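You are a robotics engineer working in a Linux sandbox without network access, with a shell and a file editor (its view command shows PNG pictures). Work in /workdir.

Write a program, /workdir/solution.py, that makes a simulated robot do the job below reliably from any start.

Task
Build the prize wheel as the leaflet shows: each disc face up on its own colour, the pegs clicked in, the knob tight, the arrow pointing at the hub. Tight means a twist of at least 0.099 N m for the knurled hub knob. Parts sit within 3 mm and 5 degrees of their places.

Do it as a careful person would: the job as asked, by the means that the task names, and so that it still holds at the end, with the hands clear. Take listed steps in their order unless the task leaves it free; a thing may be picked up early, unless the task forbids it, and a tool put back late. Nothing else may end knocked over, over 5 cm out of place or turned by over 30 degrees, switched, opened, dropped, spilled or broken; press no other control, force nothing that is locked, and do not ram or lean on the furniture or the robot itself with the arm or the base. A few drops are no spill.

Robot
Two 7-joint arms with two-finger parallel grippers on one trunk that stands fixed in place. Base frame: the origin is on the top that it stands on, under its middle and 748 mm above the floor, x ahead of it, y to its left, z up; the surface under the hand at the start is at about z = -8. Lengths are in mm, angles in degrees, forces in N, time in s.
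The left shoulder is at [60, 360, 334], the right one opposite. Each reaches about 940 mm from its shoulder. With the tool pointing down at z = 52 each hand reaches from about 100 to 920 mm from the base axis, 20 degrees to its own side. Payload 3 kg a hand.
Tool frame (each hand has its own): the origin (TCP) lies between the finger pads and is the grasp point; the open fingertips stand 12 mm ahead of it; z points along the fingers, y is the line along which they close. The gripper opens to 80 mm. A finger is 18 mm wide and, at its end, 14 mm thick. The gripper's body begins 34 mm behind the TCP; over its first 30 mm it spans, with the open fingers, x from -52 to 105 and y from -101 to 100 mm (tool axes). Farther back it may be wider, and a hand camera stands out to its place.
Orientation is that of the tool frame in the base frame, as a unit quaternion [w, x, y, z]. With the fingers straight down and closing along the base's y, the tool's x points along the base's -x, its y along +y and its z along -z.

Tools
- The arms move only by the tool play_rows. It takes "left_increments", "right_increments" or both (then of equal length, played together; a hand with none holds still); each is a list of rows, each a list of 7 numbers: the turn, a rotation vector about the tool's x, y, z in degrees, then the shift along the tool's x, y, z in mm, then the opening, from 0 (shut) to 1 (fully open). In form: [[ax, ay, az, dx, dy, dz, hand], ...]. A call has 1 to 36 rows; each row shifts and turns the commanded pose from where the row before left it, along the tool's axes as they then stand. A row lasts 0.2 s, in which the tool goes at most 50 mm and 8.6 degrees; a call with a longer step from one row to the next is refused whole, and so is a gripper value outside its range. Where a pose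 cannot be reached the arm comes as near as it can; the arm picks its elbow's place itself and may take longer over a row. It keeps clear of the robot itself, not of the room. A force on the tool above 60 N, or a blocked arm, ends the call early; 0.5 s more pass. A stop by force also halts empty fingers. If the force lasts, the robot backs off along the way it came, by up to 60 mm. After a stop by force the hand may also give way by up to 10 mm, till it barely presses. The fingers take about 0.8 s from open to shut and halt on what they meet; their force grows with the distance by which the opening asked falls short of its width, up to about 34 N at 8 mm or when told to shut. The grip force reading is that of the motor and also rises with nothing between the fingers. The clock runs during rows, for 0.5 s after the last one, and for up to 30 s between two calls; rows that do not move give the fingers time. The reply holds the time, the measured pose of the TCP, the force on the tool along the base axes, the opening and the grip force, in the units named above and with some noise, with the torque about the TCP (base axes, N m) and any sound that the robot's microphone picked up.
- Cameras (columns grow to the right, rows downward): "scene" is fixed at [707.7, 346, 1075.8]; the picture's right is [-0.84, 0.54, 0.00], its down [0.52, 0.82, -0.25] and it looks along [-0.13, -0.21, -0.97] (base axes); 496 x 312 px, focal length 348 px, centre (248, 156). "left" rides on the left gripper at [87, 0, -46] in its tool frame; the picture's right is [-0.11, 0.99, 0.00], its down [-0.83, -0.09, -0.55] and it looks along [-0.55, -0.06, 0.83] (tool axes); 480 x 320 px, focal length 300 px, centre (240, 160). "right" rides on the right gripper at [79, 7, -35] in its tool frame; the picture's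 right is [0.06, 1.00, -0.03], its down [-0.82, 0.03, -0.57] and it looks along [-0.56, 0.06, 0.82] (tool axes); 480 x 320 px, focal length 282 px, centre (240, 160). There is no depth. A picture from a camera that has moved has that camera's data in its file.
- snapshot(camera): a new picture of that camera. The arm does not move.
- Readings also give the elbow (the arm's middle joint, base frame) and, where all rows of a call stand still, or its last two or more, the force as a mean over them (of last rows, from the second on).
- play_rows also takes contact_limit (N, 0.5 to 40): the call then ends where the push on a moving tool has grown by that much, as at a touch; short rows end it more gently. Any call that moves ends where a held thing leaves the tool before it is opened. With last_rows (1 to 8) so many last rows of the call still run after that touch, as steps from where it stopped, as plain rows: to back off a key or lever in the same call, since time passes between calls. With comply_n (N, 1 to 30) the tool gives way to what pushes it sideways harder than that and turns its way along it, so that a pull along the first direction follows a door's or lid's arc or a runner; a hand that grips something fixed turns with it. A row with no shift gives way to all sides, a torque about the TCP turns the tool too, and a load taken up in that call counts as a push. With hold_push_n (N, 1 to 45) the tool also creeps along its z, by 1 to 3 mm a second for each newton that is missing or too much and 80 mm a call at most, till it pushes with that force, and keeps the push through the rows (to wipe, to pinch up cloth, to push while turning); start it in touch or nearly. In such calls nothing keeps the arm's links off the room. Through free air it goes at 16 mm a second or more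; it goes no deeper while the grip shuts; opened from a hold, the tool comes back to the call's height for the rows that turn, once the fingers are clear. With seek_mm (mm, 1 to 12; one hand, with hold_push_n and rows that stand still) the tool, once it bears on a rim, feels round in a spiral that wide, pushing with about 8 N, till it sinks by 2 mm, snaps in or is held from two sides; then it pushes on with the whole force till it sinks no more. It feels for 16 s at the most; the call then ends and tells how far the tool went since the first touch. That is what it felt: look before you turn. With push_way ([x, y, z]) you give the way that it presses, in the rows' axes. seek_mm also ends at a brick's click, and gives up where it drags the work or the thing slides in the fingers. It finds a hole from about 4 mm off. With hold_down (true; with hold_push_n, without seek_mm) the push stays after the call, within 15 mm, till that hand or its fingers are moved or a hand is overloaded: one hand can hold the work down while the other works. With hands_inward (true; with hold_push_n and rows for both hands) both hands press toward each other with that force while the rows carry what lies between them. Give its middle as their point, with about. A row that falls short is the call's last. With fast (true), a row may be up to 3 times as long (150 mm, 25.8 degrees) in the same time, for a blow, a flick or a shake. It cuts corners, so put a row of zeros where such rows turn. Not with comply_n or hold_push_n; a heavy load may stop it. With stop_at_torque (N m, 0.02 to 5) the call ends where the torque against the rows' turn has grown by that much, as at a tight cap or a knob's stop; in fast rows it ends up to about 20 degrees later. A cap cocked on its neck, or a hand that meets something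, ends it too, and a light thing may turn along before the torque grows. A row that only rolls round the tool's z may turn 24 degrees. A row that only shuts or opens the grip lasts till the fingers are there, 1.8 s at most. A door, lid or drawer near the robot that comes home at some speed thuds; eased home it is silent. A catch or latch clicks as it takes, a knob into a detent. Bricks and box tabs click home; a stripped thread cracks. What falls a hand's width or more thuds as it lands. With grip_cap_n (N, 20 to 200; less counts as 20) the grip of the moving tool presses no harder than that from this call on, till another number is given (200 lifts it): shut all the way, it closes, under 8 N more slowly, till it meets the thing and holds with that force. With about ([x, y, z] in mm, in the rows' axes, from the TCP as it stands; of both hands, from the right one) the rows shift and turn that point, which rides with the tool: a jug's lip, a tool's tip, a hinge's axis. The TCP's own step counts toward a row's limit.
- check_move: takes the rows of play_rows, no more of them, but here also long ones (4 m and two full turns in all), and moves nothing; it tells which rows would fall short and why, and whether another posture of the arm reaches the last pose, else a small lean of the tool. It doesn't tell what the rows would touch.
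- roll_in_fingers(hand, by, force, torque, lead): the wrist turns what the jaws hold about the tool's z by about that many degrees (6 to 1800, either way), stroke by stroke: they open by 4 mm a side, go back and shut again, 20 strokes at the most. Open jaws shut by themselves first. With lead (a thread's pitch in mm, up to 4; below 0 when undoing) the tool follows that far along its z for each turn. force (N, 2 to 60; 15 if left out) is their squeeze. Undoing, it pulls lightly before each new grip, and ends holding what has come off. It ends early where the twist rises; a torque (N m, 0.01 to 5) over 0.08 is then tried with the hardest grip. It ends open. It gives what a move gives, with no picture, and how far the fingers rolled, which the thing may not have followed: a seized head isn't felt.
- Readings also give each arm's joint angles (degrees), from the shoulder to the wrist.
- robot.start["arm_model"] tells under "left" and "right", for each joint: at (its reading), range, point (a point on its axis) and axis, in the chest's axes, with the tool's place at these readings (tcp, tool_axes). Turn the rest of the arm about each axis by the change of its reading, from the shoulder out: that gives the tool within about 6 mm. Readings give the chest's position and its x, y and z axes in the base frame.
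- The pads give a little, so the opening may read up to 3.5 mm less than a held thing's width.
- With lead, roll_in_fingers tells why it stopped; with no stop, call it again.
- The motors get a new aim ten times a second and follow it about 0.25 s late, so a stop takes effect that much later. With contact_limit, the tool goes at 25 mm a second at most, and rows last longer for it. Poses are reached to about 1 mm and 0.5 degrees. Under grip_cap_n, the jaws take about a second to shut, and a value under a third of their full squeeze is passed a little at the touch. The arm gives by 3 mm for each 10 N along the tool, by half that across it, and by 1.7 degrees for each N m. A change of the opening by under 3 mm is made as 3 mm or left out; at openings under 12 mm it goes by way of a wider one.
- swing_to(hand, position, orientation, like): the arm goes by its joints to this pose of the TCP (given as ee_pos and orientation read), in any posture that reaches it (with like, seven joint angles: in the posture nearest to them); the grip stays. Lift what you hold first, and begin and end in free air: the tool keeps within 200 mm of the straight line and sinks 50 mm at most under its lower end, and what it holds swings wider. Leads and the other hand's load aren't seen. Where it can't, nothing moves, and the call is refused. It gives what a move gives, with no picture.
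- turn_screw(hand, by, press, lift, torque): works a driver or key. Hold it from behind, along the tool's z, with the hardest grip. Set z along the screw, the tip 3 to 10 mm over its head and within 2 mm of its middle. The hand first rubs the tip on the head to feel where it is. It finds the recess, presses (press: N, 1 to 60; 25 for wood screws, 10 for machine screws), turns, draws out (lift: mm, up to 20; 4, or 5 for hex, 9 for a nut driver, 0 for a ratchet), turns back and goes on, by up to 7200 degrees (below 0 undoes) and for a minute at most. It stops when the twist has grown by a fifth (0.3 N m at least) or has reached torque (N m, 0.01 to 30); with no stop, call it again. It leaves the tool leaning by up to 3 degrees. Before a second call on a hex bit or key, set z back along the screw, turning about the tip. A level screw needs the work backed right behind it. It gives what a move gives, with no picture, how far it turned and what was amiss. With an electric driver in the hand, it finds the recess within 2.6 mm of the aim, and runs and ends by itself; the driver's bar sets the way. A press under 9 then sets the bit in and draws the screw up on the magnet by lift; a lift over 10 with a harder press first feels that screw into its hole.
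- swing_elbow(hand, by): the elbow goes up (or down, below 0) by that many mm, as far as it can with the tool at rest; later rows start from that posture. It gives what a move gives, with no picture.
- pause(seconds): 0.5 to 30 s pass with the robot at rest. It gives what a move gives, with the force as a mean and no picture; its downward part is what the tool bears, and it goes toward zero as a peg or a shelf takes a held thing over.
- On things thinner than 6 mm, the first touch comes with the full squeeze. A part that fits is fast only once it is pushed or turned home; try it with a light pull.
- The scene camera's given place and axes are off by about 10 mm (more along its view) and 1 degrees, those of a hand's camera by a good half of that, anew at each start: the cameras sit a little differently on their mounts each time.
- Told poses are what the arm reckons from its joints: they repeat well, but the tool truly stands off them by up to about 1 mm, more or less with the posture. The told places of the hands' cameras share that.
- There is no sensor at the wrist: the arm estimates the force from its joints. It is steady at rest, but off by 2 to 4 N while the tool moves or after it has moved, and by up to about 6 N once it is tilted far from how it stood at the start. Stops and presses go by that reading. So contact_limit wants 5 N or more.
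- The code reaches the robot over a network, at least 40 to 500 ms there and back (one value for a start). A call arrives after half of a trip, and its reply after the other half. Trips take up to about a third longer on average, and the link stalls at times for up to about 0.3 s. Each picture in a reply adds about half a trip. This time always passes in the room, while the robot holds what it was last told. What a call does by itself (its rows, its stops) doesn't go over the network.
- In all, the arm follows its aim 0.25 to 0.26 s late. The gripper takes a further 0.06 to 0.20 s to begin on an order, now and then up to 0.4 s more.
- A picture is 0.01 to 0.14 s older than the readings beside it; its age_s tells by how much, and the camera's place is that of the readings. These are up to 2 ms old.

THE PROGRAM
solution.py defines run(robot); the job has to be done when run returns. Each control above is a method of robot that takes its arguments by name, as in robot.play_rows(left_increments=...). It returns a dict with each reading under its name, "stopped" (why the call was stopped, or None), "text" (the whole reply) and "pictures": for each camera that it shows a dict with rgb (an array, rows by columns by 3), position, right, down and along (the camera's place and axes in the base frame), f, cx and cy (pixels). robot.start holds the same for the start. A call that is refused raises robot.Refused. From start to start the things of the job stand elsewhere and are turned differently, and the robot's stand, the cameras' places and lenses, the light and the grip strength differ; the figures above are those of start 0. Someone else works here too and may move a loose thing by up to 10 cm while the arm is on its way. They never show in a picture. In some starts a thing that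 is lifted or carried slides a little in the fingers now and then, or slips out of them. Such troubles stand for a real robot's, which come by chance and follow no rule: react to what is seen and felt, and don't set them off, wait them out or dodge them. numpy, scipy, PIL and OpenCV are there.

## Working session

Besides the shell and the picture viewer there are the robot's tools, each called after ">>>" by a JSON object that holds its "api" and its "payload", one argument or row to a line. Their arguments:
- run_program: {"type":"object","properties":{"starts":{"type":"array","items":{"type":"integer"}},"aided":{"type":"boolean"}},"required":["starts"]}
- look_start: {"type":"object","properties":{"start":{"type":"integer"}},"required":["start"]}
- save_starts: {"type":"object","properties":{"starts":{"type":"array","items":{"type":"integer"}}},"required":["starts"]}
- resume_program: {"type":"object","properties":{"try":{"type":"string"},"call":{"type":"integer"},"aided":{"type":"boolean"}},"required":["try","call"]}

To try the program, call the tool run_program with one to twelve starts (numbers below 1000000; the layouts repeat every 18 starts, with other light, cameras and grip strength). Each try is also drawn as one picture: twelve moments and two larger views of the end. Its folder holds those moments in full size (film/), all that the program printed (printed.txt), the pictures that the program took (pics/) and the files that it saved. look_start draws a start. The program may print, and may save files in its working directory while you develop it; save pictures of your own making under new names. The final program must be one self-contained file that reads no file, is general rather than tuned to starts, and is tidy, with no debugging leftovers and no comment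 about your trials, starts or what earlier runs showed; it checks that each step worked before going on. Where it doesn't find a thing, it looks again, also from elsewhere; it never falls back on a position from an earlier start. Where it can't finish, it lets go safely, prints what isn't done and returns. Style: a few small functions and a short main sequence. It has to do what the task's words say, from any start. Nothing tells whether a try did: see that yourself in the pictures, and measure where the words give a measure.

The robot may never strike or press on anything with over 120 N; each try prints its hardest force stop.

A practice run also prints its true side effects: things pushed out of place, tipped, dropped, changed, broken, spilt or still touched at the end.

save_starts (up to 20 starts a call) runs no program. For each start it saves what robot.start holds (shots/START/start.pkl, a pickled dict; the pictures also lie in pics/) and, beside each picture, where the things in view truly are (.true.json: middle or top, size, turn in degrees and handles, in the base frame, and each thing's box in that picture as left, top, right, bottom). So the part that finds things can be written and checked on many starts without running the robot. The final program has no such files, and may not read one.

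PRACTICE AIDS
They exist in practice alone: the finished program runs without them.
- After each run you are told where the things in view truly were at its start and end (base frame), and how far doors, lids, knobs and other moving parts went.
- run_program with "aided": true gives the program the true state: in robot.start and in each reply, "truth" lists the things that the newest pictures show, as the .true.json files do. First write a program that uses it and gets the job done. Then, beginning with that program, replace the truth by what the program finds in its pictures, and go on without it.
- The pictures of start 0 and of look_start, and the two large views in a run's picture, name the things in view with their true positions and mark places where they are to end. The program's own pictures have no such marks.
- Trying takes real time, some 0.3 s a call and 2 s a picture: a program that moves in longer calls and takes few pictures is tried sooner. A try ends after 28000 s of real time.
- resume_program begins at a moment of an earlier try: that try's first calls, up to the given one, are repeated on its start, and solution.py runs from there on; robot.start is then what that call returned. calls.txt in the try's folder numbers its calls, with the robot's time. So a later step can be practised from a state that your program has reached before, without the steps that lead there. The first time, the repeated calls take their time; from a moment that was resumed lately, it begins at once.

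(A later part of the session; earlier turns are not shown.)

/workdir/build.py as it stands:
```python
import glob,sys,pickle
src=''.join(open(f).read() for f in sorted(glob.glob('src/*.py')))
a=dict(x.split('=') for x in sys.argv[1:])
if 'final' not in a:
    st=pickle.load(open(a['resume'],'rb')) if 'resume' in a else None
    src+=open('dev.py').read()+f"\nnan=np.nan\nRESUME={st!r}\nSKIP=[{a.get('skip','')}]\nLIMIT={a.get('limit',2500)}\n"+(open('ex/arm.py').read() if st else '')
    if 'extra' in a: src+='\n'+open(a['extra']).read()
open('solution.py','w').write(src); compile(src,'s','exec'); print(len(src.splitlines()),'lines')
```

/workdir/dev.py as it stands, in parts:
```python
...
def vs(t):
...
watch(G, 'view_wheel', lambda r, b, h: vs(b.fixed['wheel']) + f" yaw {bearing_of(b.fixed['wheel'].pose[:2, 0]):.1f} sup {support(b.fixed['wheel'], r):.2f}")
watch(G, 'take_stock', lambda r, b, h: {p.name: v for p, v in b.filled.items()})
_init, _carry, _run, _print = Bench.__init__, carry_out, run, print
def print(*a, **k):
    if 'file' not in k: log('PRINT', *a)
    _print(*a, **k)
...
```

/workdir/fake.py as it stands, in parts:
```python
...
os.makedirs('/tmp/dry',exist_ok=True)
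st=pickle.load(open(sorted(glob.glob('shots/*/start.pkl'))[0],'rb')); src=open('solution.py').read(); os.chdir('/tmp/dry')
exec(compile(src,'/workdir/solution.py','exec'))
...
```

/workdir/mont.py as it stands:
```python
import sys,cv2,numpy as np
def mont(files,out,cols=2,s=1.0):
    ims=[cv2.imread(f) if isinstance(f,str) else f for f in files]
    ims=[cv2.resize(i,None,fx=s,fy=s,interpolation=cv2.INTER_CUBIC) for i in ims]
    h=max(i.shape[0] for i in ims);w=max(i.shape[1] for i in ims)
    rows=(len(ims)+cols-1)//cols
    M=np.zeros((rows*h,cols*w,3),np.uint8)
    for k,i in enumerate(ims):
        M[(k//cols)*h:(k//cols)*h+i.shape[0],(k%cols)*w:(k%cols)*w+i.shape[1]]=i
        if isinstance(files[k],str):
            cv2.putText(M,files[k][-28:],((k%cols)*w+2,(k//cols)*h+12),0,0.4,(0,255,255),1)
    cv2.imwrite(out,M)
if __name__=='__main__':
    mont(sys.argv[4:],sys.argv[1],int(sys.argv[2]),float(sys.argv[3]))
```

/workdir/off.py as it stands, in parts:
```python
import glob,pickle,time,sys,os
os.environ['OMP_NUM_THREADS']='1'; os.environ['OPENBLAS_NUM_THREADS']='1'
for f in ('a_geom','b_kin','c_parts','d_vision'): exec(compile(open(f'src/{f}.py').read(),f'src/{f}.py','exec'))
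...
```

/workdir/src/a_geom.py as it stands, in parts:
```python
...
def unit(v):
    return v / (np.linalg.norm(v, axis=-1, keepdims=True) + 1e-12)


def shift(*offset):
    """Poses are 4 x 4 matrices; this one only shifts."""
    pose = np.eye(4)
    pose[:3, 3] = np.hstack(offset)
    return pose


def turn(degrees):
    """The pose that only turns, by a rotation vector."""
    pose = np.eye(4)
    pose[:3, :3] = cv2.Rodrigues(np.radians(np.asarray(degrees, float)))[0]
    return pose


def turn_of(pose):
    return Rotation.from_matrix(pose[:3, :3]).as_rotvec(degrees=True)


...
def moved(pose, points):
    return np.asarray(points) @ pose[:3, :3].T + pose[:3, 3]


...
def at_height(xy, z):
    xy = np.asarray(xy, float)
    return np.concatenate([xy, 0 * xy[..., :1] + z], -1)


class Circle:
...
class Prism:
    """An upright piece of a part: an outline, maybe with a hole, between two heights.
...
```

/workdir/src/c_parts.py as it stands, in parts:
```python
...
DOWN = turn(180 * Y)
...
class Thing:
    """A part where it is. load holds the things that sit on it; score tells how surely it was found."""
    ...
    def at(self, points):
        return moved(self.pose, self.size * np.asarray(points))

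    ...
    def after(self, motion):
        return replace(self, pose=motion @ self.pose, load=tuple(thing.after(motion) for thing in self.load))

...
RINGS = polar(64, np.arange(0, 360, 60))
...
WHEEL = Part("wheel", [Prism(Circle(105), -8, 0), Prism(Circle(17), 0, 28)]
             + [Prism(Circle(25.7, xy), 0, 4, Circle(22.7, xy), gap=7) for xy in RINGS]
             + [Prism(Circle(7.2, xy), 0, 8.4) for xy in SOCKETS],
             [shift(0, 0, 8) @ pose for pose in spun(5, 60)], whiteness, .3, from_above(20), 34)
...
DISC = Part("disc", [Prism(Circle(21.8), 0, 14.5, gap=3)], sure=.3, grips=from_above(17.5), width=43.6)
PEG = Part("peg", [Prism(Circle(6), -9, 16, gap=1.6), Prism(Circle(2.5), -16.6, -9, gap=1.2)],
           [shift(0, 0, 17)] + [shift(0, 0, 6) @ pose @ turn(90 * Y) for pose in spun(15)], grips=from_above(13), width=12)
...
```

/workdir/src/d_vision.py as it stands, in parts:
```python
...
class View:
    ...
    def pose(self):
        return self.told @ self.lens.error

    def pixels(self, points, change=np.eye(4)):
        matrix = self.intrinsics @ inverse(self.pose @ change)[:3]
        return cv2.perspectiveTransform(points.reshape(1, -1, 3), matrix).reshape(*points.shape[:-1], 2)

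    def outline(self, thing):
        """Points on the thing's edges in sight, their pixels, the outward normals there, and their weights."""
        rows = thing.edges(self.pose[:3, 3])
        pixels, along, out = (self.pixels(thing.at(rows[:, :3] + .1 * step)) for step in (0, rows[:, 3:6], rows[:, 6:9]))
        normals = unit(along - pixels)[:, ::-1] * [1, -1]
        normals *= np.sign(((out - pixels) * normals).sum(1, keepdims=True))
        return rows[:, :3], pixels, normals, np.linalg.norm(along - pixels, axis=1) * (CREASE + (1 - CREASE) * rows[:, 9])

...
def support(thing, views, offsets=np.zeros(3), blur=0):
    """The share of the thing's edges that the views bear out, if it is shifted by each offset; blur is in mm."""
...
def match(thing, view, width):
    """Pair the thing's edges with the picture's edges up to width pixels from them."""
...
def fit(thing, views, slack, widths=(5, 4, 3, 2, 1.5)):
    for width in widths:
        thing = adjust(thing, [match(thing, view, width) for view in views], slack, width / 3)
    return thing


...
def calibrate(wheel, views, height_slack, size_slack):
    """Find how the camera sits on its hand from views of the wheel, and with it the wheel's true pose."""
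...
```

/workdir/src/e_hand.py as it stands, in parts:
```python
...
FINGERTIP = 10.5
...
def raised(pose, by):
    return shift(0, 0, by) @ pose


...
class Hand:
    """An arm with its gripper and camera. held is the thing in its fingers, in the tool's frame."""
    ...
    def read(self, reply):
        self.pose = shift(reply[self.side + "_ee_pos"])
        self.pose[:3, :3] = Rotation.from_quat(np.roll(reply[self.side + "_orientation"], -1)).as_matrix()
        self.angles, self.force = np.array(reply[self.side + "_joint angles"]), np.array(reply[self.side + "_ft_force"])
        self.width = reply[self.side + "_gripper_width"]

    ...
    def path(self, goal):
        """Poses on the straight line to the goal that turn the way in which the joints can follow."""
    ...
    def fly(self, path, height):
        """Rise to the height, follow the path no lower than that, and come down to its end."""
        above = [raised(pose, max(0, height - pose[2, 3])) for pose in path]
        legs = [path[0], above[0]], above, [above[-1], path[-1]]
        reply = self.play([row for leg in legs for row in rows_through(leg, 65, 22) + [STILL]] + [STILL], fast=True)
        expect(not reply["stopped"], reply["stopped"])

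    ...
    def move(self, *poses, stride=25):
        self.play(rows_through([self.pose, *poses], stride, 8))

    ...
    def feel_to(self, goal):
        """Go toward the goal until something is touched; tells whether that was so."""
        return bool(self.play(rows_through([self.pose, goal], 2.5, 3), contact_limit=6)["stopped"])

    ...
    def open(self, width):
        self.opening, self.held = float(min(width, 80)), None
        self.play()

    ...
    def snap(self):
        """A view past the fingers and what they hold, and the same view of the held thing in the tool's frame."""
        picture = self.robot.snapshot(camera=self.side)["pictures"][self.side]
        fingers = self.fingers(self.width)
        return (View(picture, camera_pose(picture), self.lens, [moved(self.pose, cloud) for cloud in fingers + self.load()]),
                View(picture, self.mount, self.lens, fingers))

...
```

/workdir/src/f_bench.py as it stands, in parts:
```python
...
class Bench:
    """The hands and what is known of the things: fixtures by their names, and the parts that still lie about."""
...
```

```bash
cd /workdir; cat > ex/x1.py <<'EOF'
def run(robot):
    rng=np.random.default_rng(int(robot.start['left_ee_pos'][0]*10)); h=Hand(robot,'left')
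    def step(goal,gain,rot,**k):
        d=(goal-h.pose)[:3,3]*[gain,gain,1]
        T=goal.copy() if rot else h.pose.copy(); T[:3,3]=h.pose[:3,3]+d
        return T
    def then(T,dz): return raised(T,dz),T
    res={}
    for i in range(7):
        G=shift(rng.uniform(420,620),rng.uniform(280,400),100)@turn(Z*rng.uniform(-80,120))@DOWN
        for name in 'ABCDE':
            h.fly(h.path(shift(rng.normal(0,20,2),70)@G),0); h.fly(h.path(shift(rng.normal(0,1.5,2),22)@G),0); E=[]
            for k,z in enumerate((15,11,8)):
                g=raised(G,z)
                if name=='A': h.move(step(g,1,1))
                if name=='B': h.move(step(g,1,k==0))
                if name=='C': h.move(step(g,1 if k==0 else .5,k==0))
                if name=='D': h.move(*then(step(g,1,k==0),2.5))
                if name=='E': h.move(*then(step(g,1 if k==0 else .7,k==0),2.5))
                E.append((h.pose-G)[:2,3])
            h.feel_to(step(G,name=='A',name=='A')); E.append((h.pose-G)[:2,3])
            res.setdefault(name,[]).append(np.linalg.norm(E,axis=1))
    for n,v in res.items(): _print(n,[round(float(x),2) for x in np.sqrt((np.array(v)**2).mean(0))],np.array(v)[:,-1])
EOF
python3 build.py extra=ex/x1.py
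cat > on.py <<'EOF'
# harness for views saved by dev.py
import glob,pickle,time,sys,os
os.environ['OMP_NUM_THREADS']='1'; os.environ['OPENBLAS_NUM_THREADS']='1'
for f in sorted(glob.glob('src/*.py')): exec(compile(open(f).read(),f,'exec'))
from mont import mont
np.set_printoptions(suppress=True,precision=2,linewidth=200)
PARTS={p.name:p for p in list(globals().values()) if isinstance(p,Part)}
def unpack(t): return t and Thing(PARTS[t[0]],np.array(t[1]),t[2],tuple(unpack(x) for x in t[3]),t[4],t[5])
START=pickle.load(open(sorted(glob.glob('shots/*/start.pkl'))[0],'rb'))
class Rb: start=START
def meta(f): return pickle.load(open(f,'rb'))
def shots(pattern,tag=''): return [f for f in sorted(glob.glob(f'runs/{pattern}/v*.pkl')) if tag in meta(f)['tag']]
def nxt(f,k=1): return f[:-7]+'%03d.pkl'%(int(f[-7:-4])+k)
def bench_of(s):
    b=Bench(Rb)
    for k,v in s['plain'].items(): setattr(b,k,np.array(v) if isinstance(v,list) else v)
    b.fixed={k:unpack(v) for k,v in s['fixed'].items()}; b.loose=[unpack(t) for t in s['loose']]
    b.filled={PARTS[k]:v for k,v in s['filled'].items()}; b.busy=getattr(b,s['busy'])
    for h,x in zip(b.hands,s['hands']): h.opening,h.held,h.lens.error,h.mount,h.pose,h.angles,h.width=x[0],unpack(x[1]),np.array(x[2]),np.array(x[3]),np.array(x[4]),np.array(x[5]),x[6]
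    return b
def load(f):
    m=meta(f); b=bench_of(m['state']); h=getattr(b,m['side']); p=dict(m['picture'],rgb=cv2.imread(f[:-3]+'png')[...,::-1])
    class R:
        def snapshot(camera): return dict(pictures={camera:p})
    h.robot=R; v,own=h.snap(); v.own,v.bench,v.hand,v.truth,v.tag,v.name=own,b,h,m['truth'],m['tag'],f.split('/')[1].replace('_start','/')+':'+f[-7:-4]
    return v
def true(v,name,near=None):
    T=[t for t in v.truth if name in t['name']]
    return T if near is None else min(T,key=lambda t:np.linalg.norm(near-t['centre']),default=None)
def draw(things,v,size=320,whole=False,label='',margin=1.4):
    uv=np.vstack([v.outline(t)[1] for t in things]+[np.zeros((0,2))]); W=H=size
    if whole or not len(uv): sc=size/320; c=v.intrinsics[:2,2]; W=size*3//2
    else: c=(uv.min(0)+uv.max(0))/2; sc=size/(np.ptp(uv,axis=0).max()*margin)
    o=np.array([W,H])/2
    im=cv2.convertScaleAbs(cv2.warpAffine((v.rgb*(.8+.2*v.free[...,None]))[...,::-1].copy(),np.c_[np.eye(2)*sc,o-sc*c],(W,H),flags=cv2.INTER_CUBIC),alpha=1.15)
    for p in np.clip((uv-c)*sc+o,-99,9999): cv2.circle(im,(int(p[0]*16),int(p[1]*16)),12,(255,255,0),-1,cv2.LINE_AA,4)
    for i,l in enumerate((v.name+' '+label).split('\n')):
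        cv2.putText(im,l,(2,12+13*i),0,.42,(0,0,0),3,cv2.LINE_AA); cv2.putText(im,l,(2,12+13*i),0,.42,(0,255,255),1,cv2.LINE_AA)
    return im
EOF
cat > u1.py <<'EOF'
from on import *
D=[]
for f in shots('013*','hover'):
    v=load(f); h=v.hand; w=v.bench.fixed['wheel']
    if h.held.part in (DISC,PEG):
        w2=fit(w,[v],(2,2,.3,0,0,2)); D.append(draw([w2,h.held.after(h.pose)],v,whole=True,label='%.2f %.2f'%(support(w,[v]),support(w2,[v]))))
mont(D[::2],'v/a.png',4)
EOF
python3 u1.py 2>&1 | tail
```

```text
1363 lines
```

>>> {"api": "run_program", "payload": {
  "starts": [0,1],
  "aided": true
}}

```text
start 0: the program ran to its end; ended at 312 s after 210 calls; force stops 0; side effects: none; picture: runs/015_start0/film.png
truly, at the start (base frame, mm): prize wheel stand middle [511.0, 15.0, 30.0], turned 95.0 degrees; nylon bearing middle [642.0, -191.0, 11.0], turned 160.0 degrees; six-colour prize wheel middle [468.0, -267.0, 23.0], turned -127.0 degrees; red prize disc middle [514.0, 431.0, 12.0], turned 16.0 degrees; green prize disc middle [480.0, 348.0, 12.0], turned 98.0 degrees; orange prize disc middle [368.0, 284.0, 12.0], turned 136.0 degrees; blue prize disc middle [426.0, 438.0, 12.0], turned 64.0 degrees; purple prize disc middle [430.0, 264.0, 12.0], turned -127.0 degrees; pointer post middle [631.0, -354.0, 42.0], turned -149.0 degrees; arrow pointer middle [589.0, 513.0, -2.0], turned 98.0 degrees; rim peg middle [586.0, 158.0, -2.0], turned -55.0 degrees; rim peg middle [571.0, 255.0, 22.0], turned 24.0 degrees; rim peg middle [592.0, 339.0, 22.0], turned 128.0 degrees; rim peg middle [695.0, 117.0, -2.0], turned -157.0 degrees; rim peg middle [657.0, 218.0, 10.0], turned 156.0 degrees; rim peg middle [656.0, 270.0, 10.0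], turned 85.0 degrees
truly, at the end (base frame, mm): prize wheel stand middle [511.0, 15.0, 30.0], turned 95.0 degrees; nylon bearing middle [642.0, -191.0, 11.0], turned 160.0 degrees; six-colour prize wheel middle [468.0, -267.0, 23.0], turned -127.0 degrees; red prize disc middle [514.0, 431.0, 12.0], turned 16.0 degrees; green prize disc middle [480.0, 348.0, 12.0], turned 98.0 degrees; blue prize disc middle [426.0, 438.0, 12.0], turned 64.0 degrees; purple prize disc middle [430.0, 264.0, 12.0], turned -127.0 degrees; pointer post middle [631.0, -354.0, 42.0], turned -149.0 degrees; arrow pointer middle [589.0, 513.0, -2.0], turned 98.0 degrees; rim peg middle [586.0, 158.0, -2.0], turned -55.0 degrees; rim peg middle [571.0, 255.0, 22.0], turned 24.0 degrees; rim peg middle [592.0, 339.0, 22.0], turned 128.0 degrees; rim peg middle [695.0, 117.0, -2.0], turned -157.0 degrees; rim peg middle [657.0, 218.0, 10.0], turned 156.0 degrees; rim peg middle [656.0, 270.0, 10.0], turned 85.0 degrees; knurled hub knob middle [643.0, -296.0, 13.0], turned -163.0 degrees
A [0.53, 0.56, 0.34, 0.46] [0.3 0.3 0.6 0.5 0.4 0.4 0.6]
B [0.34, 0.78, 0.88, 0.63] [0.1 0.8 0.9 0.7 0.5 0.3 0.8]
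C [0.53, 0.44, 0.51, 0.48] [0.1 0.7 0.4 0.4 0.5 0.6 0.4]
D [0.69, 0.58, 0.59, 0.64] [0.5 0.6 0.5 0.8 0.8 0.6 0.6]
E [0.46, 0.7, 0.41, 0.4] [0.2 0.3 0.1 0.3 0.7 0.3 0.5]

start 1: the program ran to its end; ended at 260 s after 210 calls; force stops 0; side effects: none; picture: runs/015_start1/film.png
truly, at the start (base frame, mm): prize wheel stand middle [484.0, 28.0, 31.0], turned 85.0 degrees; nylon bearing middle [636.0, -234.0, 12.0], turned 112.0 degrees; six-colour prize wheel middle [467.0, -273.0, 24.0], turned 39.0 degrees; red prize disc middle [379.0, 351.0, 8.0], turned -119.0 degrees; yellow prize disc middle [510.0, 326.0, 13.0], turned -144.0 degrees; green prize disc middle [411.0, 271.0, 13.0], turned -175.0 degrees; orange prize disc middle [373.0, 459.0, 1.0], turned 58.0 degrees; blue prize disc middle [507.0, 442.0, 13.0], turned -6.0 degrees; purple prize disc middle [486.0, 250.0, 13.0], turned 25.0 degrees; pointer post middle [598.0, -398.0, 43.0], turned -158.0 degrees; arrow pointer middle [616.0, 503.0, 0.0], turned -155.0 degrees; rim peg middle [563.0, 177.0, 0.0], turned 12.0 degrees; rim peg middle [569.0, 262.0, 11.0], turned 135.0 degrees; rim peg middle [620.0, 385.0, 11.0], turned 94.0 degrees; rim peg middle [628.0, 163.0, 0.0], turned -174.0 degrees; rim peg middle [695.0, 243.0, 11.0], turned 114.0 degrees
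truly, at the end (base frame, mm): prize wheel stand middle [484.0, 28.0, 31.0], turned 85.0 degrees; nylon bearing middle [636.0, -234.0, 12.0], turned 112.0 degrees; six-colour prize wheel middle [467.0, -273.0, 24.0], turned 39.0 degrees; red prize disc middle [379.0, 351.0, 8.0], turned -119.0 degrees; yellow prize disc middle [510.0, 326.0, 13.0], turned -144.0 degrees; green prize disc middle [411.0, 271.0, 13.0], turned -175.0 degrees; orange prize disc middle [373.0, 459.0, 1.0], turned 58.0 degrees; blue prize disc middle [507.0, 442.0, 13.0], turned -6.0 degrees; purple prize disc middle [486.0, 250.0, 13.0], turned 25.0 degrees; pointer post middle [598.0, -398.0, 43.0], turned -158.0 degrees; arrow pointer middle [616.0, 503.0, 0.0], turned -155.0 degrees; rim peg middle [563.0, 177.0, 0.0], turned 12.0 degrees; rim peg middle [569.0, 262.0, 11.0], turned 135.0 degrees; rim peg middle [620.0, 385.0, 11.0], turned 94.0 degrees; rim peg middle [628.0, 163.0, 0.0], turned -174.0 degrees; rim peg middle [695.0, 243.0, 11.0], turned 114.0 degrees
A [0.36, 0.48, 0.56, 0.4] [0.2 0.4 0.1 0.3 0.7 0.3 0.4]
B [0.6, 0.64, 0.6, 0.69] [0.8 0.3 0.7 0.5 1.  0.8 0.1]
C [0.53, 0.67, 0.38, 0.45] [0.1 0.4 0.4 0.6 0.5 0.4 0.6]
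D [0.53, 0.56, 0.44, 0.34] [0.3 0.2 0.2 0.4 0.1 0.3 0.6]
E [0.6, 0.46, 0.41, 0.28] [0.  0.2 0.1 0.3 0.3 0.5 0.1]
```

View /workdir/v/a.png

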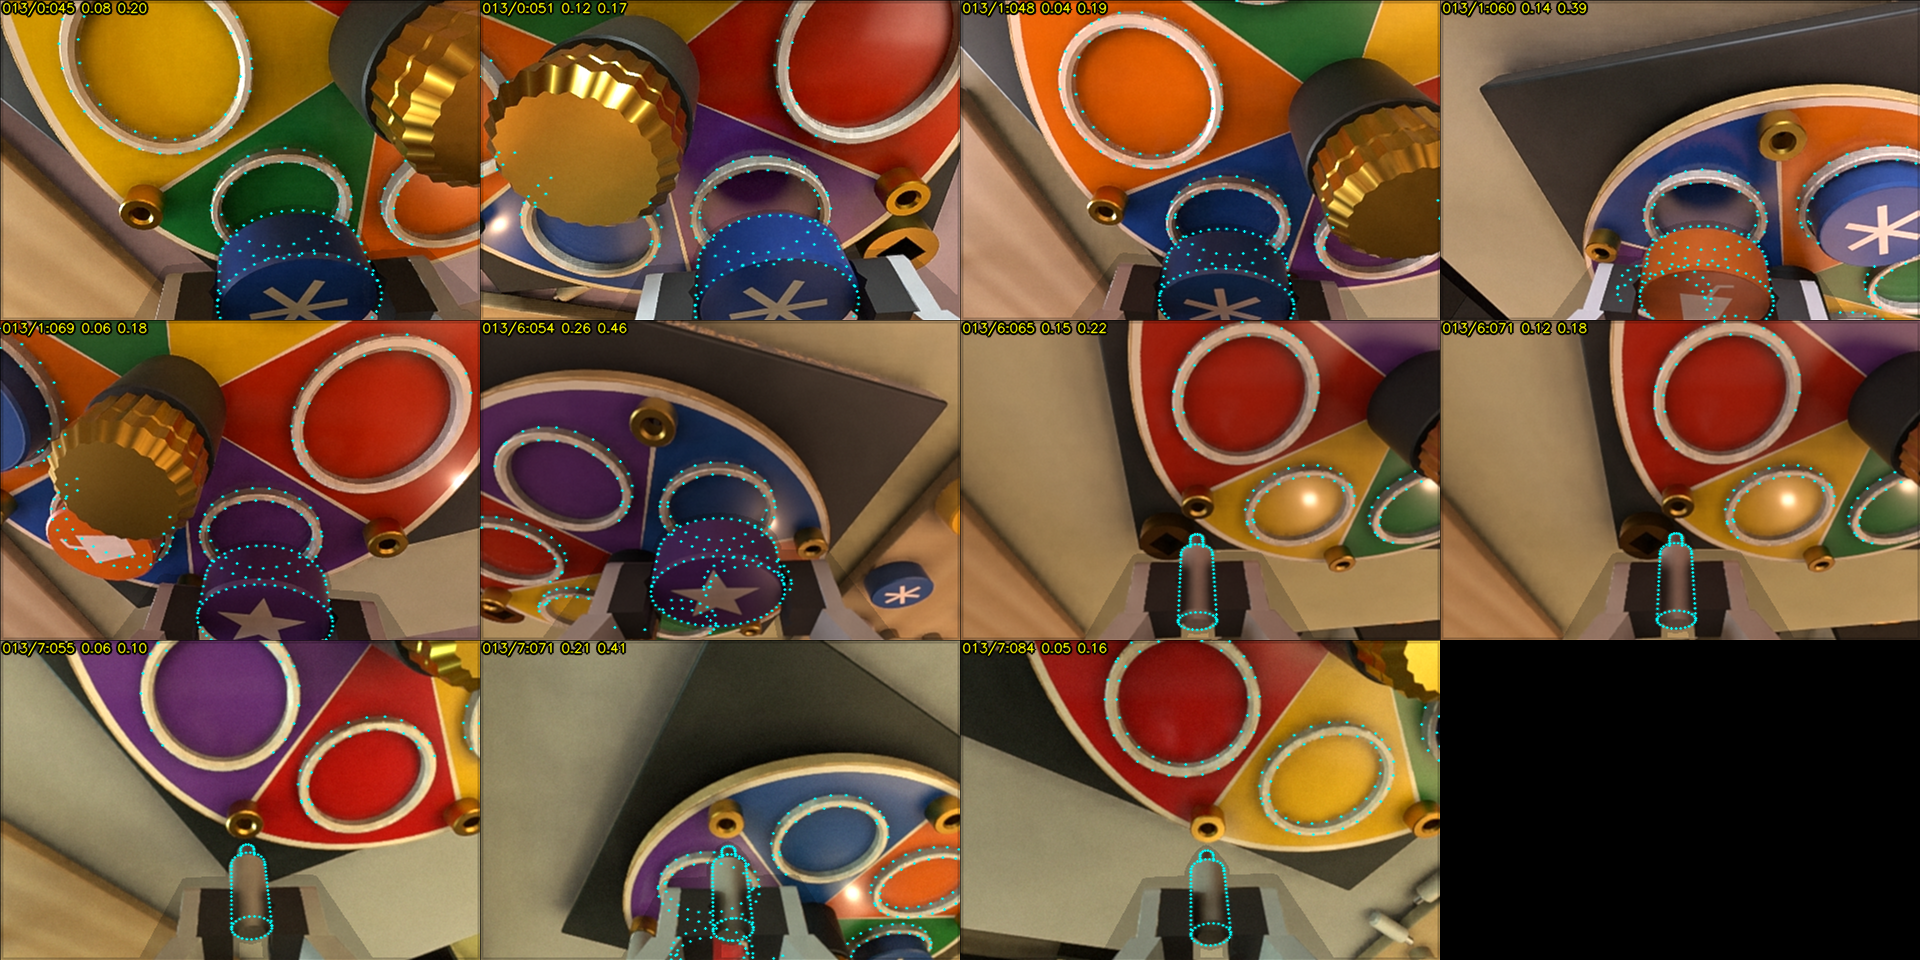

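```bash
cd /workdir; cat > u2.py <<'EOF'
import glob,json,pickle,numpy as np,collections
S={}
for d in glob.glob('shots/*')+glob.glob('runs/013*')+glob.glob('runs/009*')+glob.glob('runs/010*'):
    T=[]
    for f in glob.glob(d+'/**/*.true.json',recursive=True):
        j=json.load(open(f)); T+=j if isinstance(j,list) else j.get('things',[])
    for f in glob.glob(d+'/v*.pkl')+glob.glob(d+'/my*.pkl'): T+=pickle.load(open(f,'rb')).get('truth') or []
    S.setdefault(int(d.split('start')[-1].split('/')[-1]),[]).extend(T)
obs=[]
for k,T in S.items():
    st=[t for t in T if 'stand' in t['name']]
    if not st: continue
    s=st[0]['size'][0]/240; t0=st[0]['foot_top_z'][0]
    for x in {(t['name'].split()[-1],t['tilt']>45,*t['foot_top_z'],t['centre'][2]) for t in T if t['tilt'] in(0,90) and 'plug' not in t['name']}:
        lev=int(round((x[2]-t0)/s/6)*6)
        for n,z in zip('ftc',x[2:]): obs.append((k,s,(x[0],x[1],lev,n),z))
keys=sorted({o[2] for o in obs}-{('stand',False,0,'f')}); ks=sorted({o[0] for o in obs})
A=np.zeros((len(obs),len(keys)+len(ks)))
for i,(k,s,key,z) in enumerate(obs):
    A[i,len(keys)+ks.index(k)]=1
    if key in keys: A[i,keys.index(key)]=s
x=np.linalg.lstsq(A,[o[3] for o in obs],rcond=None)[0]; c=collections.Counter(o[2] for o in obs)
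for b in sorted({k[:3] for k in keys}): print(b,c[b+('t',)],[round(x[keys.index(b+(n,))],1) for n in 'fct' if b+(n,) in keys])
print({k:round(v,1) for k,v in zip(ks,x[len(keys):])})
Z=collections.defaultdict(list)
for k,T in S.items():
    st=[t for t in T if 'stand' in t['name']]
    if st:
        for n,sz in {(t['name'].split()[-1],tuple(t['size'])) for t in T}: Z[n].append(np.array(sz)/st[0]['size'][0]*240)
for n,v in Z.items(): print(n,np.mean(v,0).round(2),np.std(v,0).round(2))
EOF
python3 u2.py 2>&1 | sed 's/np.float64//g' | tail -50
```

```text
('bearing', False, 0) 7 [(-0.2), (5.9), (12.2)]
('bearing', False, 12) 23 [(12.2), (18.3), (24.2)]
('bearing', False, 18) 4 [(19.2), (25.3), (31.4)]
('board', False, 0) 6 [(-0.0), (12.8), (25.1)]
('disc', False, 0) 21 [(0.0), (7.5), (15.2)]
('disc', False, 12) 32 [(12.2), (19.6), (27.2)]
('disc', False, 36) 1 [(39.3), (46.3), (54.3)]
('disc', False, 42) 2 [(39.2), (46.5), (53.7)]
('knob', False, 12) 6 [(12.3), (20.7), (29.0)]
('knob', False, 66) 2 [(68.0), (76.7), (85.4)]
('leaflet', False, 0) 2 [(-0.1), (132.0), (264.0)]
('peg', False, 12) 28 [(12.7), (29.5), (46.4)]
('peg', False, 66) 3 [(63.6), (80.7), (97.8)]
('peg', True, 0) 28 [(-0.6), (6.0), (13.0)]
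('peg', True, 12) 31 [(11.0), (17.9), (24.9)]
('pointer', False, 0) 15 [(0.1), (6.0), (12.1)]
('pointer', False, 12) 14 [(12.3), (18.0), (24.1)]
('post', False, 12) 30 [(12.2), (49.0), (86.2)]
('stand', False, 0) 30 [(37.4), (74.9)]
('wheel', False, 12) 30 [(12.2), (30.1), (48.0)]
('wheel', False, 30) 4 [(31.4), (49.1), (67.2)]
('wheel', False, 90) 1 [(92.5), (111.1), (129.8)]
('wheel', False, 96) 3 [(95.3), (114.1), (132.6)]
{0: (-8.0), 1: (-6.3), 2: (-6.2), 3: (-3.9), 4: (-6.2), 5: (-9.2), 6: (-2.5), 7: (-0.7), 8: (-5.0), 9: (-7.4), 10: (-7.8), 11: (-8.1), 12: (-3.8), 13: (-8.6), 14: (-0.1), 15: (-2.3), 16: (-5.8), 17: (-0.1), 18: (-8.0), 19: (-6.3), 20: (-6.1), 21: (-3.9), 22: (-5.8), 23: (-9.2), 24: (-2.5), 25: (-0.7), 36: (-8.0), 37: (-6.3), 38: (-6.1), 54: (-8.0)}
pointer [91.   25.97 11.92] [0.34 0.35 0.26]
peg [11.92 11.92 34.08] [0.26 0.26 0.28]
post [16.08 16.08 74.  ] [0.22 0.22 0.22]
wheel [209.8  209.8   35.93] [0.39 0.39 0.31]
stand [240.   240.    74.91] [0.   0.   0.28]
disc [44.04 44.04 15.06] [0.33 0.33 0.23]
bearing [53.97 53.97 11.92] [0.21 0.21 0.26]
knob [32.04 32.04 17.11] [0.33 0.33 0.24]
plug [11.81 11.81 50.57] [0.35 0.35 3.32]
board [240.   319.66  25.  ] [0.   0.48 3.02]
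leaflet [417.79 191.99 263.61] [12.97  5.96  8.19]
```

```bash
cd /workdir
cat >> on.py <<'EOF'
TABLE=[-8.0,-6.3,-6.2,-3.9,-6.0,-9.2,-2.5,-.7,-5,-7.4,-7.8,-8.1,-3.8,-8.6,-.1,-2.3,-5.8,-.1]
def layout(f): return int(f.split('_start')[1].split('/')[0])%18
EOF
cat > u1.py <<'EOF'
from on import *
from scipy.optimize import least_squares
D=[]
def part(ro,ri,h,R): return replace(WHEEL,prisms=WHEEL.prisms[:2]+[Prism(Circle(ro,xy),0,h,Circle(ri,xy),gap=4) for xy in RINGS*R/64])
for k in (0,1,6,7):
    fs=shots(f'013_start{k}','survey_left.circle'); vs=[load(f) for f in fs]; L=vs[0].lens
    hv=[load(f) for f in shots(f'013_start{k}','hover')+shots(f'013_start{k}','take_stock')[:2]]; hv=[v for v in hv if v.hand.side=='left']
    for v in vs+hv: v.lens=L
    w=vs[0].bench.fixed['wheel']; w.pose[2,3]=TABLE[k]+39.3*w.size
    w=calibrate(w,vs,0,0); print(k,L.error[:3,3],turn_of(L.error),hv[0].hand.lens.error[:3,3])
    for v in vs[:2]+hv[:3]+hv[-1:]:
        w2=fit(w,[v],(2,2,.01,0,0,2)); w3=fit(w2,[v],(2,2,2,1,1,2))
        _,p,px,n=match(w3,v,3); c=RINGS[np.linalg.norm(p[:,None,:2]-RINGS,axis=2).argmin(1)]; r=p[:,:2]-c; outer=np.linalg.norm(r,axis=1)>24
        def res(d):
            q=p+at_height(unit(r)*np.where(outer,d[0],d[1])[:,None],0)+Z*(p[:,2:]>1)*d[2]
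            return np.r_[((v.pixels(w3.at(moved(shift(d[3:6])@turn(d[6:9]),q)))-px)*n).sum(1),d[6:]]
        d=least_squares(res,np.zeros(9),loss='cauchy',f_scale=.4).x
        print('  ',v.name,v.tag[-12:],'sup %.2f %.2f %.2f'%(support(w2,[v]),support(w3,[v]),support(w2,[v],blur=.6)),(w3.place-w.place),'tilt %.1f'%w3.tilt,d[:3])
        if 'hover' in v.tag: D.append(draw([w2],v,whole=True,size=420))
mont(D[::2],'v/a.png',3)
EOF
python3 u1.py 2>&1 | tail -30
```

```text
0 [-7.51  3.69  6.54] [ 0.12  0.11 -0.1 ] [-7.35  3.8   6.02]
   013/0:030 e_wheel.look sup 0.60 0.61 0.59 [0.06 0.02 1.11] tilt 0.1 [ 0.08 -0.46 -3.23]
   013/0:031 e_wheel.look sup 0.63 0.63 0.63 [-0.01  0.08 -0.02] tilt 0.1 [ 0.21 -0.53 -3.2 ]
   013/0:045 e_disc.hover sup 0.13 0.13 0.12 [-0.57 -0.41 -0.48] tilt 0.2 [ 0.09 -0.25  0.23]
   013/0:048 e_disc.hover sup 0.15 0.15 0.14 [ 0.55  0.59 -0.84] tilt 0.8 [-0.06 -0.09  0.65]
   013/0:051 e_disc.hover sup 0.15 0.15 0.14 [ 0.69  0.57 -0.55] tilt 0.3 [-0.   -0.04  0.65]
   013/0:041 w_wheel.look sup 0.72 0.72 0.68 [-0.02  0.11  0.02] tilt 0.2 [ 0.1  -0.2  -0.36]
1 [-8.82 -2.21 -9.37] [ 0.05  0.02 -1.33] [-8.75 -2.15 -9.67]
   013/1:033 e_wheel.look sup 0.65 0.66 0.64 [-0.09 -0.02  0.85] tilt 0.3 [ 0.09 -0.53 -3.48]
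   013/1:034 e_wheel.look sup 0.68 0.67 0.68 [ 0.01  0.01 -0.14] tilt 0.1 [ 0.24 -0.52 -2.96]
   013/1:048 e_disc.hover sup 0.16 0.16 0.15 [-1.02 -0.71 -0.59] tilt 0.3 [ 0.19 -0.2   0.46]
   013/1:051 e_disc.hover sup 0.41 0.41 0.39 [-0.16 -0.27  0.43] tilt 0.4 [0.06 0.14 0.2 ]
   013/1:060 e_disc.hover sup 0.27 0.27 0.27 [-0.27 -0.65 -0.26] tilt 0.3 [0.09 0.74 0.75]
   013/1:044 w_wheel.look sup 0.73 0.73 0.70 [0.03 0.12 0.08] tilt 0.3 [ 0.19 -0.36 -2.13]
6 [ 4.76 -0.21  5.28] [0.57 0.5  0.24] [ 4.86 -0.19  5.14]
   013/6:039 e_wheel.look sup 0.67 0.68 0.66 [0.19 0.1  0.45] tilt 0.2 [ 0.12 -0.42 -3.09]
   013/6:040 e_wheel.look sup 0.70 0.70 0.71 [-0.05  0.09  0.07] tilt 0.4 [ 0.3  -0.73 -3.3 ]
   013/6:054 e_disc.hover sup 0.37 0.38 0.38 [ 0.92  0.55 -0.73] tilt 0.2 [ 0.19 -0.25  0.31]
   013/6:062 ce_peg.hover sup 0.18 0.20 0.18 [ 0.53  0.12 -0.54] tilt 0.3 [ 0.35 -0.29 -0.07]
   013/6:065 ce_peg.hover sup 0.16 0.19 0.16 [ 0.54  0.05 -1.02] tilt 0.1 [ 0.31 -0.33 -0.14]
   013/6:050 w_wheel.look sup 0.71 0.71 0.68 [-0.14 -0.56  0.53] tilt 0.5 [ 0.25 -0.51 -3.32]
7 [-0.98  1.73 -7.19] [ 0.42 -0.41  0.22] [-0.84  1.78 -7.59]
   013/7:030 e_wheel.look sup 0.64 0.64 0.63 [ 0.   -0.08  0.11] tilt 0.2 [-0.02 -0.38 -3.25]
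   013/7:031 e_wheel.look sup 0.67 0.67 0.68 [-0.07  0.09 -0.14] tilt 0.3 [ 0.11 -0.48 -3.32]
   013/7:045 e_disc.hover sup 0.35 0.39 0.35 [-0.12 -0.83 -0.83] tilt 0.3 [ 0.09 -0.17  0.05]
   013/7:040 w_wheel.look sup 0.71 0.71 0.67 [-0.13  0.34 -0.07] tilt 0.3 [ 0.1  -0.49 -3.52]
   013/7:041 w_wheel.look sup 0.66 0.66 0.64 [-0.18 -0.07  0.42] tilt 0.1 [ 0.05 -0.46 -3.61]
   013/7:041 w_wheel.look sup 0.66 0.66 0.64 [-0.18 -0.07  0.42] tilt 0.1 [ 0.05 -0.46 -3.61]
```

View /workdir/v/a.png

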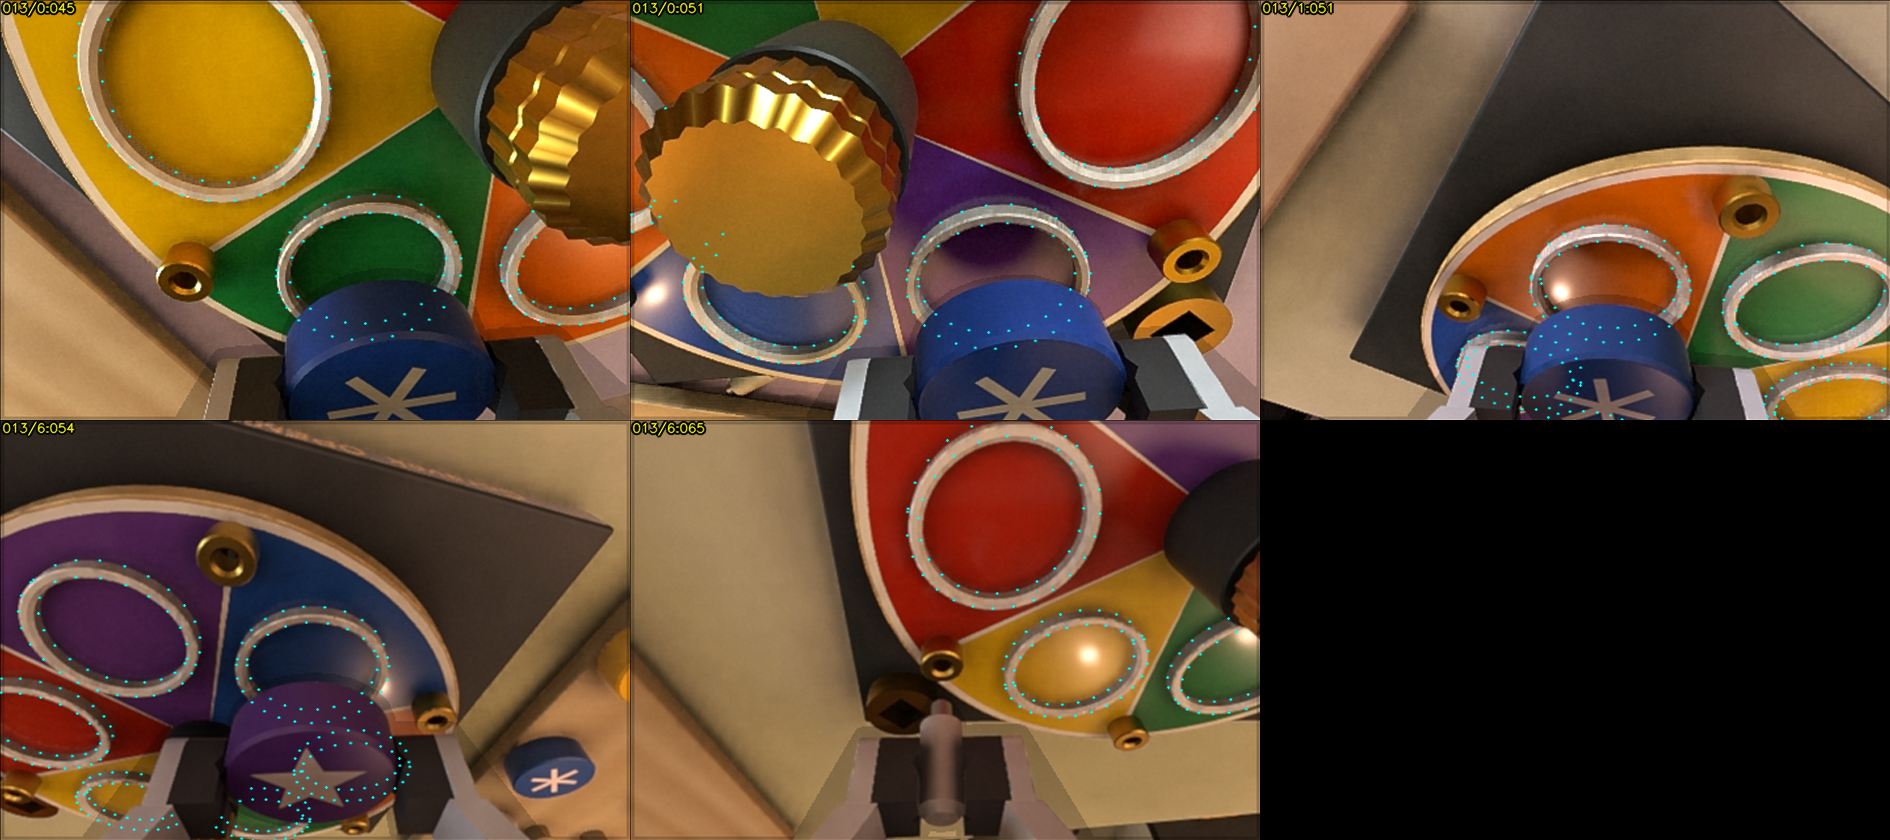

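```bash
cd /workdir; python3 - <<'EOF'
import cv2
from mont import mont
def c(f,x,y,w=120,h=100,s=5): return cv2.resize(cv2.imread(f)[y:y+h,x:x+w],None,fx=s,fy=s,interpolation=cv2.INTER_CUBIC)
mont([c('runs/013_start0/v045.png',100,130),c('runs/013_start0/v051.png',350,110),c('runs/013_start1/v051.png',280,100),c('runs/013_start6/v065.png',180,160),c('runs/013_start7/v055.png',190,150),c('runs/013_start1/v060.png',360,150)],'v/a.png',3)
EOF
```

```text
(no output)
```

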